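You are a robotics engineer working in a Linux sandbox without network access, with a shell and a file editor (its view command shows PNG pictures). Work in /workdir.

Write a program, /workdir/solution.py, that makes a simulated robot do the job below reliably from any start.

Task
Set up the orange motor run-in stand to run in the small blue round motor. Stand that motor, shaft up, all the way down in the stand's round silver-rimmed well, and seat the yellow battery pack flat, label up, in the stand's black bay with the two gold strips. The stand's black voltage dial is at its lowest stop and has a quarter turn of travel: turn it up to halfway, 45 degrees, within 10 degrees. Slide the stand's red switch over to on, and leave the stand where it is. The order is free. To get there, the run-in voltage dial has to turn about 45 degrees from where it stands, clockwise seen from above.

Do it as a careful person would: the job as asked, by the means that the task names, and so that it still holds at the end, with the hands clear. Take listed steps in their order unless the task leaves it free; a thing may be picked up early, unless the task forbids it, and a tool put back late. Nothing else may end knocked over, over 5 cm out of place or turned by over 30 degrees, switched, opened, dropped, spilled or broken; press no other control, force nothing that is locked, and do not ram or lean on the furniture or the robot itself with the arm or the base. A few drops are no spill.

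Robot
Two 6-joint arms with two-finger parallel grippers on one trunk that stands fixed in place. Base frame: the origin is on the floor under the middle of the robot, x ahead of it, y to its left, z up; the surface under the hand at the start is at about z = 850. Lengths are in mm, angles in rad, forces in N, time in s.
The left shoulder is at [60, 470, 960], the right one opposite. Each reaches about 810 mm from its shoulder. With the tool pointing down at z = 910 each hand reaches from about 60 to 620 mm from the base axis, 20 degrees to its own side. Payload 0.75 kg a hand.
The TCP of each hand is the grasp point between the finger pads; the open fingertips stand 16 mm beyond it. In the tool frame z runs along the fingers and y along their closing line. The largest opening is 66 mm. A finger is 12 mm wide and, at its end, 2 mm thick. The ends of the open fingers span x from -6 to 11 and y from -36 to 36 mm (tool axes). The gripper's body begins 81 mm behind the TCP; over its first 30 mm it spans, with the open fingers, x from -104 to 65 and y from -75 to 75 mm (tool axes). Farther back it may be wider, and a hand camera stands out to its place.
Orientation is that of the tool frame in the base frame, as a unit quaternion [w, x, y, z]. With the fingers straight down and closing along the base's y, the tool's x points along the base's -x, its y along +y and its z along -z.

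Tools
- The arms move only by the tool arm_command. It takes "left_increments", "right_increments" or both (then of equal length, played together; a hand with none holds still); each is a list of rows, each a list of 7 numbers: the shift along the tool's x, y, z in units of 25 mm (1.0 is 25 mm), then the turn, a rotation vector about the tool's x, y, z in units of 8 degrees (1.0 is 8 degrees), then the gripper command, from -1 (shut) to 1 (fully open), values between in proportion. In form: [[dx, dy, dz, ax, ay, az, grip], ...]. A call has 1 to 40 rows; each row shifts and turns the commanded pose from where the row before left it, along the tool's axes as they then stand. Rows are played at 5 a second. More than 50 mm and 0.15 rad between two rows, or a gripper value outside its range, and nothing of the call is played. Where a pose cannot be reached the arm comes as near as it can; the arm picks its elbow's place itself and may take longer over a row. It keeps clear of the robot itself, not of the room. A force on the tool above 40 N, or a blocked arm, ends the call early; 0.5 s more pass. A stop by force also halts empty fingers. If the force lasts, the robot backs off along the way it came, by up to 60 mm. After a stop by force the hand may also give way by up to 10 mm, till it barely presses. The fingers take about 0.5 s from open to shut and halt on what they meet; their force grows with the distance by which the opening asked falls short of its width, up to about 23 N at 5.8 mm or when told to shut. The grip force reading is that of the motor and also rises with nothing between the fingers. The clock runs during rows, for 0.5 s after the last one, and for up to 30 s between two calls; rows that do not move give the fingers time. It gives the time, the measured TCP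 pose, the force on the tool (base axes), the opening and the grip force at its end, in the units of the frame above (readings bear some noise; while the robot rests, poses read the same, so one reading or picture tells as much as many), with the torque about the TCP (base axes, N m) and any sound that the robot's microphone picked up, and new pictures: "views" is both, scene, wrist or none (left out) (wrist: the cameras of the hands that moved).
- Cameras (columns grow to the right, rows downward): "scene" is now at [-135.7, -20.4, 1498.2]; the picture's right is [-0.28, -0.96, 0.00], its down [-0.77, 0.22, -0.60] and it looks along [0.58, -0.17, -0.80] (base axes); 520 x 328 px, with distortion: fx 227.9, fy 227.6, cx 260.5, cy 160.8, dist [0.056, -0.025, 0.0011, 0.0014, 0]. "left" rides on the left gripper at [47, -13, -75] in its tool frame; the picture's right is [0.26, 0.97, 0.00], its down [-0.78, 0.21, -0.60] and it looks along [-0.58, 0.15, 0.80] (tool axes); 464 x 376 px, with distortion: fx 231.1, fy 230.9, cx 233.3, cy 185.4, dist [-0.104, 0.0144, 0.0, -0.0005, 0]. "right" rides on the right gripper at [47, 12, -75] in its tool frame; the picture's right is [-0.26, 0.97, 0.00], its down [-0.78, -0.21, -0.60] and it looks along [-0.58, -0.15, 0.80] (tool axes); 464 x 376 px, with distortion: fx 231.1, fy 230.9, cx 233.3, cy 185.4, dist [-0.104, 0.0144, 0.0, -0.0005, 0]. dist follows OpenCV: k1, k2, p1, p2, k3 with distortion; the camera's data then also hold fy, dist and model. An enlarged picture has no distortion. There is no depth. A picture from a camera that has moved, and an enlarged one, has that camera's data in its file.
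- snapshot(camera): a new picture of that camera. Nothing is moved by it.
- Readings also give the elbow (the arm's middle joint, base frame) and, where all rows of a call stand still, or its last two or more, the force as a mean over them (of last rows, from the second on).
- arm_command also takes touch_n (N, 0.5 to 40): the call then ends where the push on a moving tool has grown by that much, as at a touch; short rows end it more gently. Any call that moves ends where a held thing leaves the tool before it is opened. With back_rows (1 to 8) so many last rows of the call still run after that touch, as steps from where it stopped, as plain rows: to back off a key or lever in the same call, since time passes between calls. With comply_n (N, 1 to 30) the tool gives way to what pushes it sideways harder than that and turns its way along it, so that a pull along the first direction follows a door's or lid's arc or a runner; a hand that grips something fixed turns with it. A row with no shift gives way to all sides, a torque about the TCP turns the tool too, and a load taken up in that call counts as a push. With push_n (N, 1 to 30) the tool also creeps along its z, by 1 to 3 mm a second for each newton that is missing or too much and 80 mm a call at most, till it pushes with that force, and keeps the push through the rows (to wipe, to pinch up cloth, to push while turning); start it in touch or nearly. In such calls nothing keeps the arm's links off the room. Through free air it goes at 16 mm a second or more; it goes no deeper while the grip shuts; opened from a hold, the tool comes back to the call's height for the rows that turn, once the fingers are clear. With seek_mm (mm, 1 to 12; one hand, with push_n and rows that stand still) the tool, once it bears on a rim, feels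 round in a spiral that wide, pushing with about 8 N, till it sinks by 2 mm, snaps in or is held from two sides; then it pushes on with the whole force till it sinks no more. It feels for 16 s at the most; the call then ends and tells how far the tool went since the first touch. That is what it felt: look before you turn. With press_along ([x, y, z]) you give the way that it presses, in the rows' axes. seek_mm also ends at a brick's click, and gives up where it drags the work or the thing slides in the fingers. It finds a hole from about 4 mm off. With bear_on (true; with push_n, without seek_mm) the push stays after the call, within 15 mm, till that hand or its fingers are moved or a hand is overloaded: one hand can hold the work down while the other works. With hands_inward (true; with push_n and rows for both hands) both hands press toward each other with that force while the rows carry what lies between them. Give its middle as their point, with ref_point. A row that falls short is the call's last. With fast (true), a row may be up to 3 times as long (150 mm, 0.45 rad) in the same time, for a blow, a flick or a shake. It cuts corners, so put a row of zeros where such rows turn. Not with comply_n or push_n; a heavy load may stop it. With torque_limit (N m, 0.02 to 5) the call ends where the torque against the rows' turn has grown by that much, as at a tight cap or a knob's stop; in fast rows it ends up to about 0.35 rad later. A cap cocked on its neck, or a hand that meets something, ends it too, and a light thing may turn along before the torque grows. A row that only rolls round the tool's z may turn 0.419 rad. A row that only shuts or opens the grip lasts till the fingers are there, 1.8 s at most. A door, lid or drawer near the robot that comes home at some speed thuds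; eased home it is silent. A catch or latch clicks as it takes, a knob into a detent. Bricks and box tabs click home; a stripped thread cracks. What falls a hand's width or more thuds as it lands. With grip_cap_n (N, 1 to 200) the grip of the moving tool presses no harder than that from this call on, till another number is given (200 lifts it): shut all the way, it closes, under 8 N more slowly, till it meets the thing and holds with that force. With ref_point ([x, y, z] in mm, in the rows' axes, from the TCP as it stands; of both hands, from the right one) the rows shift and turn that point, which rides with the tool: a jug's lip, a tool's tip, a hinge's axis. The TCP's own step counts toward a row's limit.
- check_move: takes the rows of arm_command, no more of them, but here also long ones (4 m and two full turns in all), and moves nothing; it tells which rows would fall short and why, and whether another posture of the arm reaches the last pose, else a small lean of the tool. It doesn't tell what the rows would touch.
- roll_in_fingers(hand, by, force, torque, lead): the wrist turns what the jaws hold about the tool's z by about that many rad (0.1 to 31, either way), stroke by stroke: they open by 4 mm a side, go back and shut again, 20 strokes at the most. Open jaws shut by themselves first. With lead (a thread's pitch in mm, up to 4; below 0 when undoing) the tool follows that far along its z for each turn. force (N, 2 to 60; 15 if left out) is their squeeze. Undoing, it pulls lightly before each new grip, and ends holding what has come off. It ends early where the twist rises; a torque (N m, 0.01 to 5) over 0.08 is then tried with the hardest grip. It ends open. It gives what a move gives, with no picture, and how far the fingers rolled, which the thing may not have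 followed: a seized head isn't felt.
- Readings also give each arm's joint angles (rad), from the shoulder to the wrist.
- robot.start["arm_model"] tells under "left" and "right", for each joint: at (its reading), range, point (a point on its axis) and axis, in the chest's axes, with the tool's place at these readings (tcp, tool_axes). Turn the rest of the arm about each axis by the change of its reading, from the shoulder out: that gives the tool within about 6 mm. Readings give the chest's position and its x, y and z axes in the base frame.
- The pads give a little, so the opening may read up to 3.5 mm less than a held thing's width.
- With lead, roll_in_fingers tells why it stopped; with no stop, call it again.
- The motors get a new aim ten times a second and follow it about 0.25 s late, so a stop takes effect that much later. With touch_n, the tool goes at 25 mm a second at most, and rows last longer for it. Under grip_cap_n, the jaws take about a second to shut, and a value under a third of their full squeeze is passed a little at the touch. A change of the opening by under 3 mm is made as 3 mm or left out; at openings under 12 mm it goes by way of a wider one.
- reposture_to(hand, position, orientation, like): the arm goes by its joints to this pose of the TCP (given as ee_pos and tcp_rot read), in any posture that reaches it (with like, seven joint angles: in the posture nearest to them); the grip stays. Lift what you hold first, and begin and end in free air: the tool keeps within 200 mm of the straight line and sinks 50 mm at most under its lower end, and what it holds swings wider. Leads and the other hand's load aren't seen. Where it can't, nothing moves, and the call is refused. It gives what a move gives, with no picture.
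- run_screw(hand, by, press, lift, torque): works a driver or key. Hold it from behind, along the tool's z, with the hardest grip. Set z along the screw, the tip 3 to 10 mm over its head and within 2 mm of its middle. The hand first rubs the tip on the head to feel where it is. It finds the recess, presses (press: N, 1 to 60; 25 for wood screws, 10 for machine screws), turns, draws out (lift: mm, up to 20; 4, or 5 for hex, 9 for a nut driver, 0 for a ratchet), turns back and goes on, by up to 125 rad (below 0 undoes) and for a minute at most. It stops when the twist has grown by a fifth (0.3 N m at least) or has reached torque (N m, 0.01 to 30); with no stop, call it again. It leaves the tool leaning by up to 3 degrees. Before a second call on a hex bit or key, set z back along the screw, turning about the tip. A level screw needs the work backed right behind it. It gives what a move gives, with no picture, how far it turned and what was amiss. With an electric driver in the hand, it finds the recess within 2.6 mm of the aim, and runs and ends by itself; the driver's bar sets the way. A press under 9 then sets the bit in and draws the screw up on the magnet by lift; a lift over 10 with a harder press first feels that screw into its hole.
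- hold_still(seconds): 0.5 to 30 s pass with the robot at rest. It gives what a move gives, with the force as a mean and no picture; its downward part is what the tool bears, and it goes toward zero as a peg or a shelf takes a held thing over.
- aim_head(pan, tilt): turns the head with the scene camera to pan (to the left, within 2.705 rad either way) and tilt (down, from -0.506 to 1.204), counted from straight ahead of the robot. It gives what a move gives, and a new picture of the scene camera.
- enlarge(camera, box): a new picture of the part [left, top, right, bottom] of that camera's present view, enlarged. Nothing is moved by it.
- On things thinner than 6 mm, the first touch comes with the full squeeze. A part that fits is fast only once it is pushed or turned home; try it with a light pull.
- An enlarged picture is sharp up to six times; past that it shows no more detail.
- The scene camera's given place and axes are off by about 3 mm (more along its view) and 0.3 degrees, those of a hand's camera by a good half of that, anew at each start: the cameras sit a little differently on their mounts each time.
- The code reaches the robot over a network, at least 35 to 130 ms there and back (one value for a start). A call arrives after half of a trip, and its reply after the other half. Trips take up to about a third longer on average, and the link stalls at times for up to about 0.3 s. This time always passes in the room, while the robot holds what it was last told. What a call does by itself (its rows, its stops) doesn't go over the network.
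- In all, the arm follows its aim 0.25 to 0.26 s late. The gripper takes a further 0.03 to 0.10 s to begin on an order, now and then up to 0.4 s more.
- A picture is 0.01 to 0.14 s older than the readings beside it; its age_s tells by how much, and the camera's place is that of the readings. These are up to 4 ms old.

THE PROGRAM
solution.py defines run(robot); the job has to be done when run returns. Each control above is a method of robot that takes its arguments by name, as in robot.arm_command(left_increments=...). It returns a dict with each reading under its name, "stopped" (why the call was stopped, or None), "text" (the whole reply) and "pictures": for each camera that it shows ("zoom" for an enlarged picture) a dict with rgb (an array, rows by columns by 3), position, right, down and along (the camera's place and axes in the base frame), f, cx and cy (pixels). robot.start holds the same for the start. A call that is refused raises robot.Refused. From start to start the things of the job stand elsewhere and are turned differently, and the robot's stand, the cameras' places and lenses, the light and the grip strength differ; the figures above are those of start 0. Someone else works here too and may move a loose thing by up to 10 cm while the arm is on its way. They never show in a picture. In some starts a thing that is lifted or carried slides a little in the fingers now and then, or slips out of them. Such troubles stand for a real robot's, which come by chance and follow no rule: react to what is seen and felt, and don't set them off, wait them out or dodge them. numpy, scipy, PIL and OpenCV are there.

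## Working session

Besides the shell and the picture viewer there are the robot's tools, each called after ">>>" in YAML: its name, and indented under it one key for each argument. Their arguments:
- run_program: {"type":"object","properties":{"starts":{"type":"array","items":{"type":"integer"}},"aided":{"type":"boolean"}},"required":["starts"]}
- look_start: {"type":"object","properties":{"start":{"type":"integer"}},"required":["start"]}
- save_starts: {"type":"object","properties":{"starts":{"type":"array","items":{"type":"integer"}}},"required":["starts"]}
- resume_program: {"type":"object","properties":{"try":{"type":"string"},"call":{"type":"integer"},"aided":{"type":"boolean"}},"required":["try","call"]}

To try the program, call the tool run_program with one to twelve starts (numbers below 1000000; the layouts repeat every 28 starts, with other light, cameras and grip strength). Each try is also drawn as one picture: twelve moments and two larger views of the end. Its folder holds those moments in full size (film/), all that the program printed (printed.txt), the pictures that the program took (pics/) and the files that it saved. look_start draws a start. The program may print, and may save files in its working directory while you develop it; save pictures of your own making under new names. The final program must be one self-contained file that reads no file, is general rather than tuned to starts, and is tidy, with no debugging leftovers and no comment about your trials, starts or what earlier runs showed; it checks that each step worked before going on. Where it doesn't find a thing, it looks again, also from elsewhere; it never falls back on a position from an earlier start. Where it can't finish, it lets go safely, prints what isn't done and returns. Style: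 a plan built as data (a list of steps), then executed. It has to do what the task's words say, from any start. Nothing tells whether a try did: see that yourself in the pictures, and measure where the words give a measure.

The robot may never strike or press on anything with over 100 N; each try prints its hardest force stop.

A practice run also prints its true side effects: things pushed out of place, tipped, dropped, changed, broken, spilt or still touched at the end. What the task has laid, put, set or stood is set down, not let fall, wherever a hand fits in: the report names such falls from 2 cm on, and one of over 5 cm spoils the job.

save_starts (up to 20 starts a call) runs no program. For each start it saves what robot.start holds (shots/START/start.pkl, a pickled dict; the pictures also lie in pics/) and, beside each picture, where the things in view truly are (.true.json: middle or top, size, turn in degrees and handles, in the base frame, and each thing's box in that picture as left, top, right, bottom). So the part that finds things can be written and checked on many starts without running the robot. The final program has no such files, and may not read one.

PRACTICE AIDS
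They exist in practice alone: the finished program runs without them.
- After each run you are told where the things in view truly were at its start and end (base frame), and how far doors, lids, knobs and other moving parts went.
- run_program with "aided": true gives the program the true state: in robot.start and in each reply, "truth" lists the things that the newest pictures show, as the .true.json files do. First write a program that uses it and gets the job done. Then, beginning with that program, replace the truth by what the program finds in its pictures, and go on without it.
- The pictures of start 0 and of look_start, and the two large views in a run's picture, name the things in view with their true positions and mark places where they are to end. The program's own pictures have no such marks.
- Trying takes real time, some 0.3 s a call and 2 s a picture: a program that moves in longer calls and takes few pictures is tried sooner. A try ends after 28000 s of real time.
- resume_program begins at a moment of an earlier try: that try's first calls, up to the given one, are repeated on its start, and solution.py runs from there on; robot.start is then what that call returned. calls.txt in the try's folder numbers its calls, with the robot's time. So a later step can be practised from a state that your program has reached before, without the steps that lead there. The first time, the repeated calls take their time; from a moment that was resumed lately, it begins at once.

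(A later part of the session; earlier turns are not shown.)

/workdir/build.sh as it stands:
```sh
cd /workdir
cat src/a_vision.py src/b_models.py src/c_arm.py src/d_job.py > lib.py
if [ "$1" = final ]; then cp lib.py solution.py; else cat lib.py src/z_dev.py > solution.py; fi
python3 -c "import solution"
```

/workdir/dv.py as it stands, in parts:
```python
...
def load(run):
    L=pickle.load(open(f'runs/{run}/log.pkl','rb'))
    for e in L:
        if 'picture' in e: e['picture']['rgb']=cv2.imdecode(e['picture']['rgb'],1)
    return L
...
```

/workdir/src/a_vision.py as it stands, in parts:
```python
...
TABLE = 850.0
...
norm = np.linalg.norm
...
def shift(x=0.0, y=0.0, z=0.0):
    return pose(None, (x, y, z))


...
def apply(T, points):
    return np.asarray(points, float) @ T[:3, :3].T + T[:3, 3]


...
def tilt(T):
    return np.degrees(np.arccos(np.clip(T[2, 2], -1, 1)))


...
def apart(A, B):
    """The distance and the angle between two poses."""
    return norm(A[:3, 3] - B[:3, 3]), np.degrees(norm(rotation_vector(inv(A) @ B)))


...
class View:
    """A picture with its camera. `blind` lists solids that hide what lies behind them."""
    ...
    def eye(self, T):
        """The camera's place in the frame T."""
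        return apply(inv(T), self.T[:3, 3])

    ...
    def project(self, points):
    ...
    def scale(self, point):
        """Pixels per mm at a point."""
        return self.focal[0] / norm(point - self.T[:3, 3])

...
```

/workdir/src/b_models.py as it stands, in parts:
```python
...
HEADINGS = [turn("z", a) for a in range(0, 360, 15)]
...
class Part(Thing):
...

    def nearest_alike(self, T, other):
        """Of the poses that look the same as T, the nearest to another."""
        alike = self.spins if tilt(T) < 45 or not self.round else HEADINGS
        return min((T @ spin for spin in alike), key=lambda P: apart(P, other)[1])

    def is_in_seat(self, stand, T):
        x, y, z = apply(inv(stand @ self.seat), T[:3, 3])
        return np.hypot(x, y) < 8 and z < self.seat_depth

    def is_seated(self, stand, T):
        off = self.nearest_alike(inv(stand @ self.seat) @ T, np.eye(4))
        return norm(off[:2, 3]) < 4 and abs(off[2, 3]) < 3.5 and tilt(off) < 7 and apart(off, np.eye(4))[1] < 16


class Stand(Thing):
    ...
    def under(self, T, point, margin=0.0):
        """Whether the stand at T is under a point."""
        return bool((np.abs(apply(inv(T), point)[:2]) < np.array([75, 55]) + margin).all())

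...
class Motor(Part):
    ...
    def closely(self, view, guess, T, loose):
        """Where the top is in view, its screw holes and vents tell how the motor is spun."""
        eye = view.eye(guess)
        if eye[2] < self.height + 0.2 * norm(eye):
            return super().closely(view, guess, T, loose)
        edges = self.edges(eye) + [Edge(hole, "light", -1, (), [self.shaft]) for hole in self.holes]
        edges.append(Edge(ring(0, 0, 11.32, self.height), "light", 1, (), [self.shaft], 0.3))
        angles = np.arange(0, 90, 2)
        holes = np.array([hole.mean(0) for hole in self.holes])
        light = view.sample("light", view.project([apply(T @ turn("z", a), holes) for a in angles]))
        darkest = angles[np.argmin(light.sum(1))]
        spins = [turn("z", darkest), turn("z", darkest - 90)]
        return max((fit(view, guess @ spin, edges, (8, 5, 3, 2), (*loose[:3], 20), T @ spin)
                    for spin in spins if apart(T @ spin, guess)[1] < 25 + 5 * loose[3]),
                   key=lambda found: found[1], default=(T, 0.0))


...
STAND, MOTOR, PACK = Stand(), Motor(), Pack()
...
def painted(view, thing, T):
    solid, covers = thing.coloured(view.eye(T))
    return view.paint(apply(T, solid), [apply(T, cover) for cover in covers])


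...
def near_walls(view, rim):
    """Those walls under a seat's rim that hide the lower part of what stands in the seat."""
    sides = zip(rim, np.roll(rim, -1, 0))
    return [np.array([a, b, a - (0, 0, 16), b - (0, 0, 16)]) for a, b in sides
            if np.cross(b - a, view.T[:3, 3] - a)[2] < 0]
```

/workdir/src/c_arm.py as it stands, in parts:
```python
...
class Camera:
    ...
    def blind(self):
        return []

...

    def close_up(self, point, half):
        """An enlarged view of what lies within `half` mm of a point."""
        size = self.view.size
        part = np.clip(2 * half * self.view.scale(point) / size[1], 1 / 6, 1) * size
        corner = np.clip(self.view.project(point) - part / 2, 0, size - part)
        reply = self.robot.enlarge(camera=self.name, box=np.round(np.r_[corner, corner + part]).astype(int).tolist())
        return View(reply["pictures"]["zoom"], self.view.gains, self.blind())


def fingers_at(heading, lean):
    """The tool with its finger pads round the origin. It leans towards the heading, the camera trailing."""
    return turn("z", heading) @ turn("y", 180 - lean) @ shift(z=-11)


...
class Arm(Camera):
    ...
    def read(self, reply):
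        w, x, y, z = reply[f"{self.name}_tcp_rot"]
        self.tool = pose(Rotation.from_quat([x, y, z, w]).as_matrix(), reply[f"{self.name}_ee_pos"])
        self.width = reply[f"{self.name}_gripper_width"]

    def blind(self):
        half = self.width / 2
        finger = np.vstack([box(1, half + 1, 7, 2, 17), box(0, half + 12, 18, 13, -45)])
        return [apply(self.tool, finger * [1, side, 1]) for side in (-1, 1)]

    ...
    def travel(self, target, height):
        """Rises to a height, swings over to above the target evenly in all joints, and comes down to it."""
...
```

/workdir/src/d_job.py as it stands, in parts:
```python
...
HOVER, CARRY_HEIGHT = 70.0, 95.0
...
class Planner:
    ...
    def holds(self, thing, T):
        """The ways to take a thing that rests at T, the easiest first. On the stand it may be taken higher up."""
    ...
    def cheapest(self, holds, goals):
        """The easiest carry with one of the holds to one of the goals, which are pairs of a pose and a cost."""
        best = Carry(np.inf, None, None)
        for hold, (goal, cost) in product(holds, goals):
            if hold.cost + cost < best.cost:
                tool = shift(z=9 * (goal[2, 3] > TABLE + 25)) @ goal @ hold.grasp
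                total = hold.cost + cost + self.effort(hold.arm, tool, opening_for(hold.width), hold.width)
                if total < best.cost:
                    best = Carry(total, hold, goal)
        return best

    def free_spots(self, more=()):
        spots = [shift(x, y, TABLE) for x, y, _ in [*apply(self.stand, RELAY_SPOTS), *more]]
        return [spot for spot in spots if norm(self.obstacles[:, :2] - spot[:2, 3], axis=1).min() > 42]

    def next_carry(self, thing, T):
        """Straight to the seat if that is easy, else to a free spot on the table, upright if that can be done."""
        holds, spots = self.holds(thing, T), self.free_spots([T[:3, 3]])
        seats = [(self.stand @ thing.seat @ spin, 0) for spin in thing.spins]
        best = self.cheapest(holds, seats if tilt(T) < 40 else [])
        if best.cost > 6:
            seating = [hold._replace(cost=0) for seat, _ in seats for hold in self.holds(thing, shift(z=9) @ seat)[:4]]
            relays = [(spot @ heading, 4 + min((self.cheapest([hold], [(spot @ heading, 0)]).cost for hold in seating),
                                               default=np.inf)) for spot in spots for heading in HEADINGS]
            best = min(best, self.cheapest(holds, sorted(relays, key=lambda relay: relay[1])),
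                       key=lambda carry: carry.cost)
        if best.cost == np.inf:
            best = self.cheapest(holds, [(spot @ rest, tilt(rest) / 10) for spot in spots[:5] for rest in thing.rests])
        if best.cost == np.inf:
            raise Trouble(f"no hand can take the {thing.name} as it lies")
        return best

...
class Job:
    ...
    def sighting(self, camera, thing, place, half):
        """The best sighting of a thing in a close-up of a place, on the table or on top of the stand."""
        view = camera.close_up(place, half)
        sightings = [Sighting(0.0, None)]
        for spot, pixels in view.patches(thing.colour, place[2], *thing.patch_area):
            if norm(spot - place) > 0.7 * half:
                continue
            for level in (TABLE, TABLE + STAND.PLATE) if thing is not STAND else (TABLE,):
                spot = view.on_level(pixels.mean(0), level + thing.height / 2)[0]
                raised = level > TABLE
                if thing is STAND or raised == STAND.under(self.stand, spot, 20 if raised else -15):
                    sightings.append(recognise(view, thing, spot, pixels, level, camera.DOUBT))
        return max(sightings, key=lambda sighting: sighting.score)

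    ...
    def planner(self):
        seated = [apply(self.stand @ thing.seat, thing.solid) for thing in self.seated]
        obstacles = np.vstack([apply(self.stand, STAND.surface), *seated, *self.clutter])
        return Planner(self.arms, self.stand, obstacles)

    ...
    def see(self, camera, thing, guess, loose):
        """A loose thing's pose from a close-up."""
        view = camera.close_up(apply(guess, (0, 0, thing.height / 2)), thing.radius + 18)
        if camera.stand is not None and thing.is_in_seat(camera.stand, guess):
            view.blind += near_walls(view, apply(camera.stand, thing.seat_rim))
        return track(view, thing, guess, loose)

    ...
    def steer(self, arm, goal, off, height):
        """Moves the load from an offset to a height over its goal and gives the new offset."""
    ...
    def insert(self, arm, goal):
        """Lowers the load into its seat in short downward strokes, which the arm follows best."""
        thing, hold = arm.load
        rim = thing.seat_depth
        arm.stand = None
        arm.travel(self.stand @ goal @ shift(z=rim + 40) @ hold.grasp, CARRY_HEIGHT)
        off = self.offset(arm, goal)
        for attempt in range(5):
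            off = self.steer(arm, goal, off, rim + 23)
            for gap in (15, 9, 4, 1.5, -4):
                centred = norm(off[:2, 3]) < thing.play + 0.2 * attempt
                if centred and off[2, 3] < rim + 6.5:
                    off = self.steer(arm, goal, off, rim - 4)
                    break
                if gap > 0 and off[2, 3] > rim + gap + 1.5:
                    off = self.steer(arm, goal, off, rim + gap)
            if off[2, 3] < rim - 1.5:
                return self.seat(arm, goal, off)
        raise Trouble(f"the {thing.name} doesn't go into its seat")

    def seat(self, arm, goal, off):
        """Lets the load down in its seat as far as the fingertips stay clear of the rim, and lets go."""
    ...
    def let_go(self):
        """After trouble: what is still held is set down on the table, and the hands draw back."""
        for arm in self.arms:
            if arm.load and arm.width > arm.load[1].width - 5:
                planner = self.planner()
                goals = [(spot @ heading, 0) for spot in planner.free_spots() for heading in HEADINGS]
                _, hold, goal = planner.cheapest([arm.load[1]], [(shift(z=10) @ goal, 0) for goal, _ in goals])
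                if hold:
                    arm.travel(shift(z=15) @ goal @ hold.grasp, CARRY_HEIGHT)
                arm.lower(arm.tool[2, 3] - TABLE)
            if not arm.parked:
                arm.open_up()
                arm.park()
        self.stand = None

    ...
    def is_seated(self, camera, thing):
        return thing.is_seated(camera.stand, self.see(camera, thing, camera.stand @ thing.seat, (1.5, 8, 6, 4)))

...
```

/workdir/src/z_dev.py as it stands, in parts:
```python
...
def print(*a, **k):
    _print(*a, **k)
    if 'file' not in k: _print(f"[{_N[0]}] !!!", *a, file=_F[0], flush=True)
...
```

```bash
cd /workdir && cat > ed.py <<'E'
def sub(p,*pairs):
    p='/workdir/src/'+p; s=open(p).read()
    for a,b in zip(pairs[::2],pairs[1::2]):
        assert s.count(a)==1,(s.count(a),a)
        s=s.replace(a,b)
    open(p,'w').write(s)
def span(p,a,b,new):
    p='/workdir/src/'+p; s=open(p).read(); i=s.index(a); j=s.index(b,i) if b else len(s)
    open(p,'w').write(s[:i]+new+s[j:])
E
python3 - <<'E'
from ed import *
span('b_models.py','    def nearest_alike','    def is_seated','''    def nearest_alike(self, T, other):
        """Of the poses that look the same as T, the nearest to another."""
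        return min((T @ spin for spin in self.spins), key=lambda alike: apart(alike, other)[1])

''')
sub('b_models.py','if eye[2] < self.height + 0.2 * norm(eye):','if tilt(guess) > 45 or eye[2] < self.height + 0.2 * norm(eye):',
 '"""Where the top is in view,','"""Where it stands with its top in view,',
 '[apply(T, cover) for cover in covers])','[apply(T, cover) for cover in covers] + view.blind)')
sub('d_job.py','''            seating = [hold._replace(cost=0) for seat, _ in seats for hold in self.holds(thing, shift(z=9) @ seat)[:4]]
            relays = [(spot @ heading, 4 + min((self.cheapest([hold], [(spot @ heading, 0)]).cost for hold in seating),
                                               default=np.inf)) for spot in spots for heading in HEADINGS]
            best = min(best, self.cheapest(holds, sorted(relays, key=lambda relay: relay[1])),
                       key=lambda carry: carry.cost)
''','''            seating = [hold for seat, _ in seats for hold in self.holds(thing, shift(z=9) @ seat)[:4]]
            relays = [(spot @ heading, 4 + self.cheapest(seating, [(spot @ heading, 0)]).cost)
                      for spot in spots for heading in HEADINGS]
            relays.sort(key=lambda relay: relay[1])
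            best = min(best, self.cheapest(holds, relays), key=lambda carry: carry.cost)
''','shift(z=9 * (goal[2, 3] > TABLE + 25))','shift(z=9 * STAND.under(self.stand, goal[:3, 3]))',
'''        view = camera.close_up(place, half)
        sightings =''','''        view = camera.close_up(place, half, thing)
        sightings =''',
'''        view = camera.close_up(apply(guess, (0, 0, thing.height / 2)), thing.radius + 18)
        if camera.stand is not None and thing.is_in_seat(camera.stand, guess):
            view.blind += near_walls(view, apply(camera.stand, thing.seat_rim))
        return''','''        view = camera.close_up(apply(guess, (0, 0, thing.height / 2)), thing.radius + 18, thing)
        return''',
'(1.5, 8, 6, 4)','(1.5, 8, 6, 15)',
'''                goals = [(spot @ heading, 0) for spot in planner.free_spots() for heading in HEADINGS]
                _, hold, goal = planner.cheapest([arm.load[1]], [(shift(z=10) @ goal, 0) for goal, _ in goals])
                if hold:
                    arm.travel(shift(z=15) @ goal @ hold.grasp, CARRY_HEIGHT)
''','''                goals = [(shift(z=20) @ spot @ heading, 0) for spot in planner.free_spots() for heading in HEADINGS]
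                _, hold, goal = planner.cheapest([arm.load[1]], goals)
                if hold:
                    arm.travel(goal @ hold.grasp, CARRY_HEIGHT)
''')
span('d_job.py','            for gap in (15, 9, 4, 1.5, -4)','            if off[2, 3] < rim - 1.5:','''            for gap in (15, 9, 4, 1.5):
                if off[2, 3] > rim + gap + 1.5:
                    off = self.steer(arm, goal, off, rim + gap)
                if rim - 1.5 < off[2, 3] < rim + 6.5 and norm(off[:2, 3]) < thing.play + 0.2 * attempt:
                    off = self.steer(arm, goal, off, rim - 4)
                    break
''')
span('c_arm.py','    def close_up','def fingers_at','''    def close_up(self, point, half, thing=None):
        """An enlarged view of what lies within `half` mm of a point. A part may be hidden by the walls of its seat."""
        size = self.view.size
        part = np.clip(2 * half * self.view.scale(point) / size[1], 1 / 6, 1) * size
        corner = np.clip(self.view.project(point) - part / 2, 0, size - part)
        reply = self.robot.enlarge(camera=self.name, box=np.round(np.r_[corner, corner + part]).astype(int).tolist())
        view = View(reply["pictures"]["zoom"], self.view.gains, self.blind())
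        if isinstance(thing, Part) and self.stand is not None:
            view.blind += near_walls(view, apply(self.stand, thing.seat_rim))
        return view


''')
E
sh build.sh; sed -i 's/((MOTOR,shift(v\[0\],v\[1\],TABLE)),(PACK,shift(v\[4\],v\[5\],TABLE)@turn(.z.,v\[7\])))/((PACK,shift(v[4],v[5],TABLE)@turn("z",v[7])),(MOTOR,shift(v[0],v[1],TABLE)@turn("z",v[3])))/' t5.py; python3 t5.py | sed 's/| d .*| s /| /' | cut -c1-170
```

```text
0 S[400.0, -50.0] | b 3.0 l hd 150 ln 20>-0 | m 0.1 r hd -93 ln 20>-0 | 1.5 r hd -0 ln 30 1s
1 S[400.0, -50.0] | b 2.0 l hd 37 ln 30>-0 | m 0.2 r hd 4 ln 25>-0 | 1.5 r hd -0 ln 30 1s
2 S[400.0, -50.0] | b 2.0 l hd -92 ln 30>-0 | m 0.1 r hd 11 ln 25>-0 | 1.5 r hd -0 ln 30 1s
3 S[400.0, -50.0] | b 3.6 l hd -176 ln 20>-0 | m 0.1 r hd 102 ln 20>-0 | 1.5 r hd -0 ln 30 1s
4 S[400.0, -100.0] | b 5.1 l hd -36 ln 20>-75 @[288.   0.]| b 1.1 r hd 105 ln 30>-0 | m 0.0 r hd 45 ln 10>-0 | 0.9 r hd -0 ln 30 1s
5 S[400.0, -50.0] | b 6.0 l hd -46 ln 20>15 @[273. 117.]| b 2.0 l hd -165 ln 30>-0 | m 0.1 r hd 19 ln 25>-0 | 1.5 r hd -0 ln 30 1s
6 S[450.0, -50.0] | b 3.0 l hd 28 ln 30>-0 | m 0.4 r hd 23 ln 25>-0 | 2.3 r hd -0 ln 35 0s
7 S[450.0, 0.0] | b 2.1 l hd -40 ln 20>-0 | m 0.9 r hd -38 ln 30>15 | 1.4 l hd -0 ln 30 0s
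8 S[400.0, -50.0] | b 2.0 l hd 10 ln 30>-0 | m 0.1 r hd 17 ln 25>-0 | 1.5 r hd -0 ln 30 1s
9 S[400.0, -50.0] | b 2.5 l hd 165 ln 30>-0 | m 0.1 r hd -92 ln 25>-0 | 1.5 r hd -0 ln 30 1s
10 S[400.0, -50.0] | b 2.0 l hd -90 ln 30>-0 | m 0.1 r hd 77 ln 20>-0 | 1.5 r hd -0 ln 30 1s
11 S[400.0, -50.0] | b 2.0 l hd -143 ln 30>-0 | m 0.1 r hd 68 ln 20>-0 | 1.5 r hd -0 ln 30 1s
12 S[400.0, -50.0] | b 2.6 l hd -49 ln 20>-0 | m 0.1 r hd -71 ln 25>-0 | 1.5 r hd -0 ln 30 1s
13 S[450.0, 0.0] | b 1.6 l hd -58 ln 30>-0 | m 1.1 r hd -10 ln 30>-0 | 1.4 l hd -0 ln 30 1s
14 S[450.0, 0.0] | b 6.0 l hd -55 ln 25>-150 @[338. 100.]| b 1.6 l hd 30 ln 30>-0 | m 0.9 r hd 101 ln 30>15 | 1.4 l hd -0 ln 30 1s
15 S[400.0, -50.0] | b 2.0 r hd 50 ln 30>-0 | m 0.1 r hd 21 ln 20>-0 | 1.5 r hd -0 ln 30 1s
16 S[400.0, -50.0] | b 2.5 l hd -71 ln 25>-0 | m 0.1 r hd 48 ln 20>-0 | 1.5 r hd -0 ln 30 1s
17 S[400.0, -50.0] | b 2.0 l hd -111 ln 30>-0 | m 0.1 r hd 92 ln 25>-0 | 1.5 r hd -0 ln 30 1s
18 S[400.0, -50.0] | b 2.0 l hd 26 ln 30>-0 | m 0.2 r hd 44 ln 20>-0 | 1.5 r hd -0 ln 30 1s
19 S[400.0, -100.0] | b 5.1 l hd -24 ln 20>-75 @[288.   0.]| b 1.1 r hd 105 ln 30>-0 | m 0.0 r hd -44 ln 10>-0 | 0.9 r hd -0 ln 30 1s
20 S[450.0, -100.0] | b 7.3 l hd 24 ln 30>-75 @[338. -50.]| b 1.6 r hd 105 ln 30>-0 | m 0.1 r hd 107 ln 20>-0 | 1.0 r hd -0 ln 30 1s
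21 S[450.0, -50.0] | b 7.0 l hd -62 ln 20>-105 @[338.  50.]| b 3.0 l hd -105 ln 30>-0 | m 0.5 r hd 37 ln 20>15 | 2.3 r hd -0 ln 35 1s
22 S[400.0, -50.0] | b 3.7 l hd -164 ln 20>-0 | m 0.1 r hd -70 ln 25>-0 | 1.5 r hd -0 ln 30 1s
23 S[400.0, -50.0] | b 2.0 l hd 27 ln 30>-0 | m 0.1 r hd -24 ln 25>-0 | 1.5 r hd -0 ln 30 1s
24 S[400.0, -50.0] | b 3.5 l hd 60 ln 20>-0 | m 0.1 r hd 80 ln 20>-0 | 1.5 r hd -0 ln 30 1s
25 S[400.0, -50.0] | b 2.5 l hd -66 ln 25>-0 | m 0.1 r hd 150 ln 20>-0 | 1.5 r hd -0 ln 30 1s
26 S[450.0, -100.0] | b 7.1 r hd 69 ln 25>-75 @[ 338. -200.]| b 1.6 r hd 105 ln 30>-0 | m 0.1 r hd 5 ln 20>-0 | 1.0 r hd -0 ln 30 1s
27 S[400.0, -100.0] | b 1.1 r hd 26 ln 30>-0 | m 0.0 r hd -77 ln 10>-0 | 0.9 r hd -0 ln 30 1s
```

```bash
cd /workdir && python3 - <<'E'
from ed import *
sub('d_job.py','best.cost > 6:','best.cost > 7:','(spot @ heading, 4 + self','(spot @ heading, 5 + self')
E
sh build.sh; cat > sm.py <<'E'
import sys,glob,re,pickle,numpy as np
for run in sorted(sum([glob.glob('runs/'+g+'*') for g in sys.argv[1:]],[])):
    t=open(run+'/dev.txt').read().split('\n')
    sh={}
    for l in t:
        m=re.search(r'track (\w+) (?:\[([^\]]*)\]|max ([\d.]+))',l)
        if m: sh.setdefault(m[1][:3],[]).append(max(map(float,(m[2] or m[3]).replace('np.float64','').replace('(','').replace(')','').split(','))))
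    rec={}
    for l in t:
        m=re.search(r'recognise (\w+)\D* ([\d.]+)',l)
        if m: rec.setdefault(m[1][0],[]).append(m[2][2:])
    offs=[];cur=[]
    for l in t:
        m=re.search(r'offset \[([^\]]*)\]',l)
        if m: cur.append([float(x) for x in m[1].split()])
        elif ' grip ' in l and cur: offs.append('%d:%.1f,%.1f,%.1f'%(len(cur),*cur[-1])); cur=[]
    print(run[5:],'min',{k:min(v) for k,v in sh.items()},' '.join(k+':'+','.join(v) for k,v in rec.items()),'| ins',*offs)
    for l in t:
        if ('!!!' in l and 'Done' not in l) or 'STOPPED' in l or ('TEXT' in l and 'click' not in l): print('     ',l[:170])
E
```

```text
(no output)
```

>>> run_program:
  starts: [6,8,9,10,11,12,13,15]

```text
start 6: the program ran to its end; ended at 166 s after 187 calls; force stops 0; side effects: none; picture: runs/013_start6/film.png
truly, at the start (base frame, mm): brushed motor middle [446.0, -175.0, 866.0], turned 113.0 degrees; run-in stand motor well top [470.0, -98.0, 876.0], turned -90.0 degrees; battery pack middle [423.0, 202.0, 858.0], turned -62.0 degrees; run-in stand pack bay top [464.0, 0.0, 878.0], turned -90.0 degrees; run-in voltage dial middle [424.0, -54.0, 884.0], turned to 0.0 degrees (shut 0.0, open 90.0); run-in stand switch middle [422.0, -3.0, 880.0], slid to 0.0 (shut 0.0, open 8.0); motor run-in stand middle [450.0, -50.0, 871.0], turned -90.0 degrees; battery pack middle [565.0, -80.0, 858.0], turned -10.0 degrees; brushed motor middle [640.0, 80.0, 866.0], turned -90.0 degrees; battery pack middle [630.0, -50.0, 858.0], turned -82.0 degrees
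truly, at the end (base frame, mm): brushed motor middle [470.0, -96.0, 892.0], turned 90.0 degrees; run-in stand motor well top [469.0, -97.0, 876.0], turned -90.0 degrees; battery pack middle [463.0, 2.0, 886.0], turned -89.0 degrees; run-in stand pack bay top [463.0, 1.0, 878.0], turned -90.0 degrees; run-in voltage dial middle [423.0, -53.0, 884.0], turned to 44.8 degrees (shut 0.0, open 90.0); run-in stand switch middle [421.0, -10.0, 880.0], slid to 7.9 (shut 0.0, open 8.0); battery pack middle [570.0, -350.0, 858.0], turned -20.0 degrees; ribbed front wheel middle [590.0, 400.0, 877.0], turned 0.0 degrees; front suspension arm middle [588.0, 437.0, 875.0], turned to -0.1 degrees (shut -2.0, open 11.0); motor shaft middle [470.0, -96.0, 913.0], turned to -28766.0 degrees (shut 0.0, open 360.0); front suspension arm middle [586.0, 514.0, 875.0], turned to -0.1 degrees (shut -2.0, open 11.0)
truly, parts that move: run-in voltage dial turns from 0 (shut) to 90 (open) degrees: 0 at the start, 0 to 44.8 on the way, 44.8 at the end; run-in stand switch slides from 0 (shut) to 8 (open) mm: 0 at the start, 0 to 7.9 on the way, 7.9 at the end; front suspension arm turns from -2 (shut) to 11 (open) degrees: -0.1 at the start, -0.1 to -0.1 on the way, -0.1 at the end; front suspension arm turns from -2 (shut) to 11 (open) degrees: -0.1 at the start, -0.1 to -0.1 on the way, -0.1 at the end; motor shaft turns from 0 (shut) to 360 (open) degrees: 0 at the start, -28766 to 0 on the way, -28766 at the end; tie rod slides from -7 (shut) to 7 (open) mm: -0 at the start, -0 to -0 on the way, -0 at the end; steering knuckle turns from -25 (shut) to 25 (open) degrees: -0 at the start, -0 to -0 on the way, -0 at the end; front suspension arm turns from -2 (shut) to 11 (open) degrees: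 -0.1 at the start, -0.1 to -0.1 on the way, -0.1 at the end
Done: the battery pack lies in the bay.
Done: the motor stands in the well.
Done: the dial is at halfway.
Done: the switch is on.
calls 187 t 165.0 cpu 12

start 8: the program ran to its end; ended at 170 s after 188 calls; force stops 0; side effects: none; picture: runs/013_start8/film.png
truly, at the start (base frame, mm): brushed motor middle [319.0, -182.0, 866.0], turned -73.0 degrees; run-in stand motor well top [420.0, -98.0, 876.0], turned -90.0 degrees; battery pack middle [398.0, 83.0, 858.0], turned -80.0 degrees; run-in stand pack bay top [414.0, 0.0, 878.0], turned -90.0 degrees; run-in voltage dial middle [374.0, -54.0, 884.0], turned to 0.0 degrees (shut 0.0, open 90.0); run-in stand switch middle [372.0, -3.0, 880.0], slid to 0.0 (shut 0.0, open 8.0); motor run-in stand middle [400.0, -50.0, 871.0], turned -90.0 degrees; battery pack middle [515.0, -80.0, 858.0], turned -10.0 degrees; battery pack middle [520.0, -350.0, 858.0], turned -20.0 degrees; charger mode dial middle [620.0, -220.0, 894.0], turned to 0.0 degrees (shut 0.0, open 90.0); charger start key middle [622.0, -258.0, 888.0], slid to -0.0 (shut 0.0, open 2.0); battery pack middle [580.0, -50.0, 858.0], turned -82.0 degrees; brushed motor middle [590.0, 80.0, 866.0], turned -90.0 degrees; pack charger middle [640.0, -210.0, 873.0], turned -90.0 degrees; cross wrench middle [615.0, 221.0, 854.0], turned -104.0 degrees
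truly, at the end (base frame, mm): brushed motor middle [420.0, -97.0, 892.0], turned -89.0 degrees; run-in stand motor well top [420.0, -99.0, 876.0], turned -90.0 degrees; battery pack middle [412.0, -1.0, 886.0], turned -89.0 degrees; run-in stand pack bay top [414.0, -1.0, 878.0], turned -90.0 degrees; run-in voltage dial middle [374.0, -55.0, 884.0], turned to 46.4 degrees (shut 0.0, open 90.0); run-in stand switch middle [371.0, -12.0, 880.0], slid to 8.0 (shut 0.0, open 8.0); battery pack middle [520.0, -350.0, 858.0], turned -20.0 degrees; ribbed front wheel middle [540.0, 400.0, 877.0], turned 0.0 degrees; front suspension arm middle [538.0, 437.0, 875.0], turned to -0.1 degrees (shut -2.0, open 11.0); front suspension arm middle [536.0, 514.0, 875.0], turned to -0.1 degrees (shut -2.0, open 11.0); motor shaft middle [420.0, -97.0, 913.0], turned to 57505.4 degrees (shut 0.0, open 360.0); ribbed front wheel middle [538.0, 548.0, 877.0], turned -3.0 degrees
truly, parts that move: run-in voltage dial turns from 0 (shut) to 90 (open) degrees: 0 at the start, 0 to 46.4 on the way, 46.4 at the end; run-in stand switch slides from 0 (shut) to 8 (open) mm: 0 at the start, 0 to 8 on the way, 8 at the end; charger mode dial turns from 0 (shut) to 90 (open) degrees: 0 at the start, 0 to 0 on the way, 0 at the end; charger start key slides from 0 (shut) to 2 (open) mm: -0 at the start, -0 to -0 on the way, -0 at the end; front suspension arm turns from -2 (shut) to 11 (open) degrees: -0.1 at the start, -0.1 to -0.1 on the way, -0.1 at the end; front suspension arm turns from -2 (shut) to 11 (open) degrees: -0.1 at the start, -0.1 to -0.1 on the way, -0.1 at the end; motor shaft turns from 0 (shut) to 360 (open) degrees: -0 at the start, -0 to 57505.4 on the way, 57505.4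 at the end; tie rod slides from -7 (shut) to 7 (open) mm: -0 at the start, -0 to -0 on the way, -0 at the end
Done: the battery pack lies in the bay.
Done: the motor stands in the well.
Done: the dial is at halfway.
Done: the switch is on.
calls 188 t 169.1 cpu 12

start 9: the program ran to its end; ended at 150 s after 159 calls; force stops 0; side effects: none; picture: runs/013_start9/film.png
truly, at the start (base frame, mm): brushed motor middle [437.0, -321.0, 866.0], turned 178.0 degrees; run-in stand motor well top [420.0, -98.0, 876.0], turned -90.0 degrees; battery pack middle [304.0, 151.0, 858.0], turned 75.0 degrees; run-in stand pack bay top [414.0, 0.0, 878.0], turned -90.0 degrees; run-in voltage dial middle [374.0, -54.0, 884.0], turned to 0.0 degrees (shut 0.0, open 90.0); run-in stand switch middle [372.0, -3.0, 880.0], slid to 0.0 (shut 0.0, open 8.0); motor run-in stand middle [400.0, -50.0, 871.0], turned -90.0 degrees; battery pack middle [515.0, -80.0, 858.0], turned -10.0 degrees; battery pack middle [520.0, -350.0, 858.0], turned -20.0 degrees; charger mode dial middle [620.0, -220.0, 894.0], turned to 0.0 degrees (shut 0.0, open 90.0); brushed motor middle [590.0, 80.0, 866.0], turned -90.0 degrees; charger start key middle [622.0, -258.0, 888.0], slid to -0.0 (shut 0.0, open 2.0); battery pack middle [580.0, -50.0, 858.0], turned -82.0 degrees; pack charger middle [640.0, -210.0, 873.0], turned -90.0 degrees; cross wrench middle [615.0, 221.0, 854.0], turned -104.0 degrees
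truly, at the end (base frame, mm): brushed motor middle [419.0, -100.0, 892.0], turned -89.0 degrees; run-in stand motor well top [419.0, -99.0, 876.0], turned -89.0 degrees; battery pack middle [411.0, -2.0, 886.0], turned -89.0 degrees; run-in stand pack bay top [411.0, -1.0, 878.0], turned -89.0 degrees; run-in voltage dial middle [372.0, -56.0, 884.0], turned to 45.8 degrees (shut 0.0, open 90.0); run-in stand switch middle [369.0, -13.0, 880.0], slid to 8.0 (shut 0.0, open 8.0); ribbed front wheel middle [540.0, 400.0, 877.0], turned 0.0 degrees; battery pack middle [520.0, -350.0, 858.0], turned -20.0 degrees; front suspension arm middle [538.0, 437.0, 875.0], turned to -0.1 degrees (shut -2.0, open 11.0); front suspension arm middle [536.0, 514.0, 875.0], turned to -0.1 degrees (shut -2.0, open 11.0); motor shaft middle [419.0, -100.0, 913.0], turned to 27465.4 degrees (shut 0.0, open 360.0); ribbed front wheel middle [538.0, 548.0, 877.0], turned -3.0 degrees
truly, parts that move: run-in voltage dial turns from 0 (shut) to 90 (open) degrees: 0 at the start, 0 to 45.8 on the way, 45.8 at the end; run-in stand switch slides from 0 (shut) to 8 (open) mm: 0 at the start, 0 to 8 on the way, 8 at the end; charger mode dial turns from 0 (shut) to 90 (open) degrees: 0 at the start, 0 to 0 on the way, 0 at the end; charger start key slides from 0 (shut) to 2 (open) mm: -0 at the start, -0 to -0 on the way, -0 at the end; front suspension arm turns from -2 (shut) to 11 (open) degrees: -0.1 at the start, -0.1 to -0.1 on the way, -0.1 at the end; front suspension arm turns from -2 (shut) to 11 (open) degrees: -0.1 at the start, -0.1 to -0.1 on the way, -0.1 at the end; tie rod slides from -7 (shut) to 7 (open) mm: -0 at the start, -0 to -0 on the way, -0 at the end; steering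 knuckle turns from -25 (shut) to 25 (open) degrees: -0 at the start, -0 to -0 on the way, -0 at the end
Done: the battery pack lies in the bay.
Done: the motor stands in the well.
Done: the dial is at halfway.
Done: the switch is on.
calls 159 t 149.2 cpu 10

start 10: the program ran to its end; ended at 154 s after 174 calls; force stops 0; side effects: none; picture: runs/013_start10/film.png
truly, at the start (base frame, mm): brushed motor middle [300.0, -177.0, 866.0], turned -13.0 degrees; run-in stand motor well top [420.0, -98.0, 876.0], turned -90.0 degrees; battery pack middle [417.0, 191.0, 858.0], turned -180.0 degrees; run-in stand pack bay top [414.0, 0.0, 878.0], turned -90.0 degrees; run-in voltage dial middle [374.0, -54.0, 884.0], turned to 0.0 degrees (shut 0.0, open 90.0); run-in stand switch middle [372.0, -3.0, 880.0], slid to 0.0 (shut 0.0, open 8.0); motor run-in stand middle [400.0, -50.0, 871.0], turned -90.0 degrees; battery pack middle [515.0, -80.0, 858.0], turned -10.0 degrees; battery pack middle [520.0, -350.0, 858.0], turned -20.0 degrees; charger mode dial middle [620.0, -220.0, 894.0], turned to 0.0 degrees (shut 0.0, open 90.0); battery pack middle [580.0, -50.0, 858.0], turned -82.0 degrees; charger start key middle [622.0, -258.0, 888.0], slid to -0.0 (shut 0.0, open 2.0); brushed motor middle [590.0, 80.0, 866.0], turned -90.0 degrees; pack charger middle [640.0, -210.0, 873.0], turned -90.0 degrees; cross wrench middle [615.0, 221.0, 854.0], turned -104.0 degrees
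truly, at the end (base frame, mm): brushed motor middle [420.0, -98.0, 892.0], turned -89.0 degrees; run-in stand motor well top [421.0, -99.0, 876.0], turned -89.0 degrees; battery pack middle [415.0, -2.0, 886.0], turned -89.0 degrees; run-in stand pack bay top [414.0, -1.0, 878.0], turned -89.0 degrees; run-in voltage dial middle [374.0, -55.0, 884.0], turned to 45.5 degrees (shut 0.0, open 90.0); run-in stand switch middle [371.0, -12.0, 880.0], slid to 8.0 (shut 0.0, open 8.0); battery pack middle [520.0, -350.0, 858.0], turned -20.0 degrees; ribbed front wheel middle [540.0, 400.0, 877.0], turned 0.0 degrees; front suspension arm middle [538.0, 437.0, 875.0], turned to -0.1 degrees (shut -2.0, open 11.0); front suspension arm middle [536.0, 514.0, 875.0], turned to -0.1 degrees (shut -2.0, open 11.0); motor shaft middle [420.0, -98.0, 913.0], turned to 27550.8 degrees (shut 0.0, open 360.0); ribbed front wheel middle [538.0, 548.0, 877.0], turned -3.0 degrees
truly, parts that move: run-in voltage dial turns from 0 (shut) to 90 (open) degrees: 0 at the start, 0 to 45.5 on the way, 45.5 at the end; run-in stand switch slides from 0 (shut) to 8 (open) mm: 0 at the start, 0 to 8 on the way, 8 at the end; charger mode dial turns from 0 (shut) to 90 (open) degrees: 0 at the start, 0 to 0 on the way, 0 at the end; charger start key slides from 0 (shut) to 2 (open) mm: -0 at the start, -0 to -0 on the way, -0 at the end; front suspension arm turns from -2 (shut) to 11 (open) degrees: -0.1 at the start, -0.1 to -0.1 on the way, -0.1 at the end; front suspension arm turns from -2 (shut) to 11 (open) degrees: -0.1 at the start, -0.1 to -0.1 on the way, -0.1 at the end; motor shaft turns from 0 (shut) to 360 (open) degrees: -0 at the start, -0 to 27550.8 on the way, 27550.8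 at the end; tie rod slides from -7 (shut) to 7 (open) mm: -0 at the start, -0 to -0 on the way, -0 at the end
Done: the battery pack lies in the bay.
Done: the motor stands in the well.
Done: the dial is at halfway.
Done: the switch is on.
calls 174 t 152.8 cpu 10

start 11: the program ran to its end; ended at 149 s after 159 calls; force stops 0; side effects: none; picture: runs/013_start11/film.png
truly, at the start (base frame, mm): brushed motor middle [309.0, -148.0, 866.0], turned 158.0 degrees; run-in stand motor well top [420.0, -98.0, 876.0], turned -90.0 degrees; battery pack middle [271.0, 206.0, 858.0], turned 127.0 degrees; run-in stand pack bay top [414.0, 0.0, 878.0], turned -90.0 degrees; run-in voltage dial middle [374.0, -54.0, 884.0], turned to 0.0 degrees (shut 0.0, open 90.0); run-in stand switch middle [372.0, -3.0, 880.0], slid to 0.0 (shut 0.0, open 8.0); motor run-in stand middle [400.0, -50.0, 871.0], turned -90.0 degrees; battery pack middle [515.0, -80.0, 858.0], turned -10.0 degrees; battery pack middle [520.0, -350.0, 858.0], turned -20.0 degrees; charger mode dial middle [620.0, -220.0, 894.0], turned to 0.0 degrees (shut 0.0, open 90.0); battery pack middle [580.0, -50.0, 858.0], turned -82.0 degrees; charger start key middle [622.0, -258.0, 888.0], slid to -0.0 (shut 0.0, open 2.0); brushed motor middle [590.0, 80.0, 866.0], turned -90.0 degrees; pack charger middle [640.0, -210.0, 873.0], turned -90.0 degrees; cross wrench middle [615.0, 221.0, 854.0], turned -104.0 degrees
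truly, at the end (base frame, mm): brushed motor middle [419.0, -97.0, 892.0], turned 86.0 degrees; run-in stand motor well top [420.0, -98.0, 876.0], turned -90.0 degrees; battery pack middle [415.0, 0.0, 886.0], turned -91.0 degrees; run-in stand pack bay top [414.0, 0.0, 878.0], turned -90.0 degrees; run-in voltage dial middle [374.0, -53.0, 884.0], turned to 45.8 degrees (shut 0.0, open 90.0); run-in stand switch middle [372.0, -10.0, 880.0], slid to 8.0 (shut 0.0, open 8.0); ribbed front wheel middle [540.0, 400.0, 877.0], turned 0.0 degrees; battery pack middle [520.0, -350.0, 858.0], turned -20.0 degrees; front suspension arm middle [538.0, 437.0, 875.0], turned to -0.1 degrees (shut -2.0, open 11.0); front suspension arm middle [536.0, 514.0, 875.0], turned to -0.1 degrees (shut -2.0, open 11.0); motor shaft middle [419.0, -97.0, 913.0], turned to -27967.3 degrees (shut 0.0, open 360.0); ribbed front wheel middle [538.0, 548.0, 877.0], turned -3.0 degrees
truly, parts that move: run-in voltage dial turns from 0 (shut) to 90 (open) degrees: 0 at the start, 0 to 45.8 on the way, 45.8 at the end; run-in stand switch slides from 0 (shut) to 8 (open) mm: 0 at the start, 0 to 8 on the way, 8 at the end; charger mode dial turns from 0 (shut) to 90 (open) degrees: 0 at the start, 0 to 0 on the way, 0 at the end; charger start key slides from 0 (shut) to 2 (open) mm: -0 at the start, -0 to -0 on the way, -0 at the end; front suspension arm turns from -2 (shut) to 11 (open) degrees: -0.1 at the start, -0.1 to -0.1 on the way, -0.1 at the end; front suspension arm turns from -2 (shut) to 11 (open) degrees: -0.1 at the start, -0.1 to -0.1 on the way, -0.1 at the end; motor shaft turns from 0 (shut) to 360 (open) degrees: 0 at the start, -27967.3 to 0 on the way, -27967.3 at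 the end; tie rod slides from -7 (shut) to 7 (open) mm: -0 at the start, -0 to -0 on the way, -0 at the end
Done: the battery pack lies in the bay.
Done: the motor stands in the well.
Done: the dial is at halfway.
Done: the switch is on.
calls 159 t 147.5 cpu 10

start 12: the program ran to its end; ended at 136 s after 150 calls; force stops 0; side effects: none; picture: runs/013_start12/film.png
truly, at the start (base frame, mm): brushed motor middle [336.0, -296.0, 866.0], turned -161.0 degrees; run-in stand motor well top [420.0, -98.0, 876.0], turned -90.0 degrees; battery pack middle [308.0, 145.0, 858.0], turned -139.0 degrees; run-in stand pack bay top [414.0, 0.0, 878.0], turned -90.0 degrees; run-in voltage dial middle [374.0, -54.0, 884.0], turned to 0.0 degrees (shut 0.0, open 90.0); run-in stand switch middle [372.0, -3.0, 880.0], slid to 0.0 (shut 0.0, open 8.0); motor run-in stand middle [400.0, -50.0, 871.0], turned -90.0 degrees; battery pack middle [515.0, -80.0, 858.0], turned -10.0 degrees; brushed motor middle [590.0, 80.0, 866.0], turned -90.0 degrees; battery pack middle [580.0, -50.0, 858.0], turned -82.0 degrees; battery pack middle [520.0, -350.0, 858.0], turned -20.0 degrees; charger mode dial middle [620.0, -220.0, 894.0], turned to 0.0 degrees (shut 0.0, open 90.0); charger start key middle [622.0, -258.0, 888.0], slid to -0.0 (shut 0.0, open 2.0); cross wrench middle [615.0, 221.0, 854.0], turned -104.0 degrees
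truly, at the end (base frame, mm): brushed motor middle [420.0, -99.0, 892.0], turned -87.0 degrees; run-in stand motor well top [421.0, -100.0, 876.0], turned -89.0 degrees; battery pack middle [413.0, -2.0, 886.0], turned -90.0 degrees; run-in stand pack bay top [413.0, -2.0, 878.0], turned -89.0 degrees; run-in voltage dial middle [374.0, -56.0, 884.0], turned to 45.3 degrees (shut 0.0, open 90.0); run-in stand switch middle [371.0, -13.0, 880.0], slid to 8.0 (shut 0.0, open 8.0); battery pack middle [520.0, -350.0, 858.0], turned -20.0 degrees; ribbed front wheel middle [540.0, 400.0, 877.0], turned 0.0 degrees; front suspension arm middle [538.0, 437.0, 875.0], turned to -0.1 degrees (shut -2.0, open 11.0); front suspension arm middle [536.0, 514.0, 875.0], turned to -0.1 degrees (shut -2.0, open 11.0); motor shaft middle [420.0, -99.0, 913.0], turned to 29556.1 degrees (shut 0.0, open 360.0); ribbed front wheel middle [538.0, 548.0, 877.0], turned -3.0 degrees
truly, parts that move: run-in voltage dial turns from 0 (shut) to 90 (open) degrees: 0 at the start, 0 to 45.3 on the way, 45.3 at the end; run-in stand switch slides from 0 (shut) to 8 (open) mm: 0 at the start, 0 to 8 on the way, 8 at the end; charger mode dial turns from 0 (shut) to 90 (open) degrees: 0 at the start, 0 to 0 on the way, 0 at the end; charger start key slides from 0 (shut) to 2 (open) mm: -0 at the start, -0 to -0 on the way, -0 at the end; front suspension arm turns from -2 (shut) to 11 (open) degrees: -0.1 at the start, -0.1 to -0.1 on the way, -0.1 at the end; front suspension arm turns from -2 (shut) to 11 (open) degrees: -0.1 at the start, -0.1 to -0.1 on the way, -0.1 at the end; front suspension arm turns from -2 (shut) to 11 (open) degrees: -0.1 at the start, -0.1 to -0.1 on the way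, -0.1 at the end; tie rod slides from -7 (shut) to 7 (open) mm: -0 at the start, -0 to -0 on the way, -0 at the end
Done: the battery pack lies in the bay.
Done: the motor stands in the well.
Done: the dial is at halfway.
Done: the switch is on.
calls 150 t 135.2 cpu 10

start 13: the program ran to its end; ended at 195 s after 200 calls; force stops 0; side effects: none; picture: runs/013_start13/film.png
truly, at the start (base frame, mm): brushed motor middle [352.0, -293.0, 866.0], turned 80.0 degrees; run-in stand motor well top [470.0, -48.0, 876.0], turned -90.0 degrees; battery pack middle [479.0, 169.0, 858.0], turned -148.0 degrees; run-in stand pack bay top [464.0, 50.0, 878.0], turned -90.0 degrees; run-in voltage dial middle [424.0, -4.0, 884.0], turned to 0.0 degrees (shut 0.0, open 90.0); run-in stand switch middle [422.0, 47.0, 880.0], slid to 0.0 (shut 0.0, open 8.0); motor run-in stand middle [450.0, 0.0, 871.0], turned -90.0 degrees; battery pack middle [565.0, -30.0, 858.0], turned -10.0 degrees; battery pack middle [570.0, -300.0, 858.0], turned -20.0 degrees; brushed motor middle [640.0, 130.0, 866.0], turned -90.0 degrees
truly, at the end (base frame, mm): brushed motor middle [470.0, -50.0, 892.0], turned 91.0 degrees; run-in stand motor well top [470.0, -49.0, 876.0], turned -90.0 degrees; battery pack middle [462.0, 50.0, 886.0], turned -89.0 degrees; run-in stand pack bay top [464.0, 49.0, 878.0], turned -90.0 degrees; run-in voltage dial middle [424.0, -5.0, 884.0], turned to 43.5 degrees (shut 0.0, open 90.0); run-in stand switch middle [422.0, 38.0, 880.0], slid to 8.0 (shut 0.0, open 8.0); ribbed front wheel middle [590.0, 450.0, 877.0], turned 0.0 degrees; front suspension arm middle [588.0, 487.0, 875.0], turned to -0.1 degrees (shut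 -2.0, open 11.0); battery pack middle [570.0, -300.0, 858.0], turned -20.0 degrees
truly, parts that move: run-in voltage dial turns from 0 (shut) to 90 (open) degrees: 0 at the start, 0 to 43.5 on the way, 43.5 at the end; run-in stand switch slides from 0 (shut) to 8 (open) mm: 0 at the start, 0 to 8 on the way, 8 at the end; front suspension arm turns from -2 (shut) to 11 (open) degrees: -0.1 at the start, -0.1 to -0.1 on the way, -0.1 at the end; tie rod slides from -7 (shut) to 7 (open) mm: -0 at the start, -0 to -0 on the way, -0 at the end; front suspension arm turns from -2 (shut) to 11 (open) degrees: -0.1 at the start, -0.1 to -0.1 on the way, -0.1 at the end; front suspension arm turns from -2 (shut) to 11 (open) degrees: -0.1 at the start, -0.1 to -0.1 on the way, -0.1 at the end; rear suspension arm turns from -2 (shut) to 11 (open) degrees: -0 at the start, -0 to -0 on the way, -0 at the end; charger mode dial turns from 0 (shut) to 90 (open) degrees: 0 at the start, 0 to 0 on the way, 0 at the end
Trouble before the motor stands in the well: the right arm was stopped: stopped in row 6 (right hand): the held thing left the tool; the commanded pose is now the measured one
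Done: the battery pack lies in the bay.
Done: the motor stands in the well.
Done: the dial is at halfway.
Done: the switch is on.
calls 200 t 193.7 cpu 12

start 15: the program ran to its end; ended at 145 s after 160 calls; force stops 0; side effects: none; picture: runs/013_start15/film.png
truly, at the start (base frame, mm): brushed motor middle [258.0, -262.0, 866.0], turned -69.0 degrees; run-in stand motor well top [420.0, -98.0, 876.0], turned -90.0 degrees; battery pack middle [263.0, 34.0, 858.0], turned -40.0 degrees; run-in stand pack bay top [414.0, 0.0, 878.0], turned -90.0 degrees; run-in voltage dial middle [374.0, -54.0, 884.0], turned to 0.0 degrees (shut 0.0, open 90.0); run-in stand switch middle [372.0, -3.0, 880.0], slid to 0.0 (shut 0.0, open 8.0); motor run-in stand middle [400.0, -50.0, 871.0], turned -90.0 degrees; battery pack middle [520.0, -350.0, 858.0], turned -20.0 degrees; battery pack middle [515.0, -80.0, 858.0], turned -10.0 degrees; charger mode dial middle [620.0, -220.0, 894.0], turned to 0.0 degrees (shut 0.0, open 90.0); charger start key middle [622.0, -258.0, 888.0], slid to -0.0 (shut 0.0, open 2.0); pack charger middle [640.0, -210.0, 873.0], turned -90.0 degrees; brushed motor middle [590.0, 80.0, 866.0], turned -90.0 degrees; battery pack middle [580.0, -50.0, 858.0], turned -82.0 degrees; pack charger cord middle [651.0, -394.0, 857.0]; pack charger plug middle [640.0, -500.0, 918.0], turned 180.0 degrees
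truly, at the end (base frame, mm): brushed motor middle [421.0, -100.0, 892.0], turned -90.0 degrees; run-in stand motor well top [420.0, -101.0, 876.0], turned -89.0 degrees; battery pack middle [412.0, -3.0, 886.0], turned -91.0 degrees; run-in stand pack bay top [412.0, -3.0, 878.0], turned -89.0 degrees; run-in voltage dial middle [373.0, -58.0, 884.0], turned to 46.1 degrees (shut 0.0, open 90.0); run-in stand switch middle [370.0, -15.0, 880.0], slid to 8.0 (shut 0.0, open 8.0); ribbed front wheel middle [540.0, 400.0, 877.0], turned 0.0 degrees; front suspension arm middle [538.0, 437.0, 875.0], turned to -0.1 degrees (shut -2.0, open 11.0); battery pack middle [520.0, -350.0, 858.0], turned -20.0 degrees; front suspension arm middle [536.0, 514.0, 875.0], turned to -0.1 degrees (shut -2.0, open 11.0); motor shaft middle [421.0, -100.0, 913.0], turned to 30137.8 degrees (shut 0.0, open 360.0); ribbed front wheel middle [538.0, 548.0, 877.0], turned -3.0 degrees; drag link middle [578.0, 458.0, 879.0], slid to -0.0 (shut -6.0, open 6.0)
truly, parts that move: run-in voltage dial turns from 0 (shut) to 90 (open) degrees: 0 at the start, 0 to 46.1 on the way, 46.1 at the end; run-in stand switch slides from 0 (shut) to 8 (open) mm: 0 at the start, 0 to 8 on the way, 8 at the end; charger mode dial turns from 0 (shut) to 90 (open) degrees: 0 at the start, 0 to 0 on the way, 0 at the end; charger start key slides from 0 (shut) to 2 (open) mm: -0 at the start, -0 to -0 on the way, -0 at the end; front suspension arm turns from -2 (shut) to 11 (open) degrees: -0.1 at the start, -0.1 to -0.1 on the way, -0.1 at the end; front suspension arm turns from -2 (shut) to 11 (open) degrees: -0.1 at the start, -0.1 to -0.1 on the way, -0.1 at the end; drag link slides from -6 (shut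) to 6 (open) mm: -0 at the start, -0 to -0 on the way, -0 at the end; tie rod slides from -7 (shut) to 7 (open) mm: -0 at the start, -0 to -0 on the way, -0 at the end
Done: the battery pack lies in the bay.
Done: the motor stands in the well.
Done: the dial is at halfway.
Done: the switch is on.
calls 160 t 143.8 cpu 11
```

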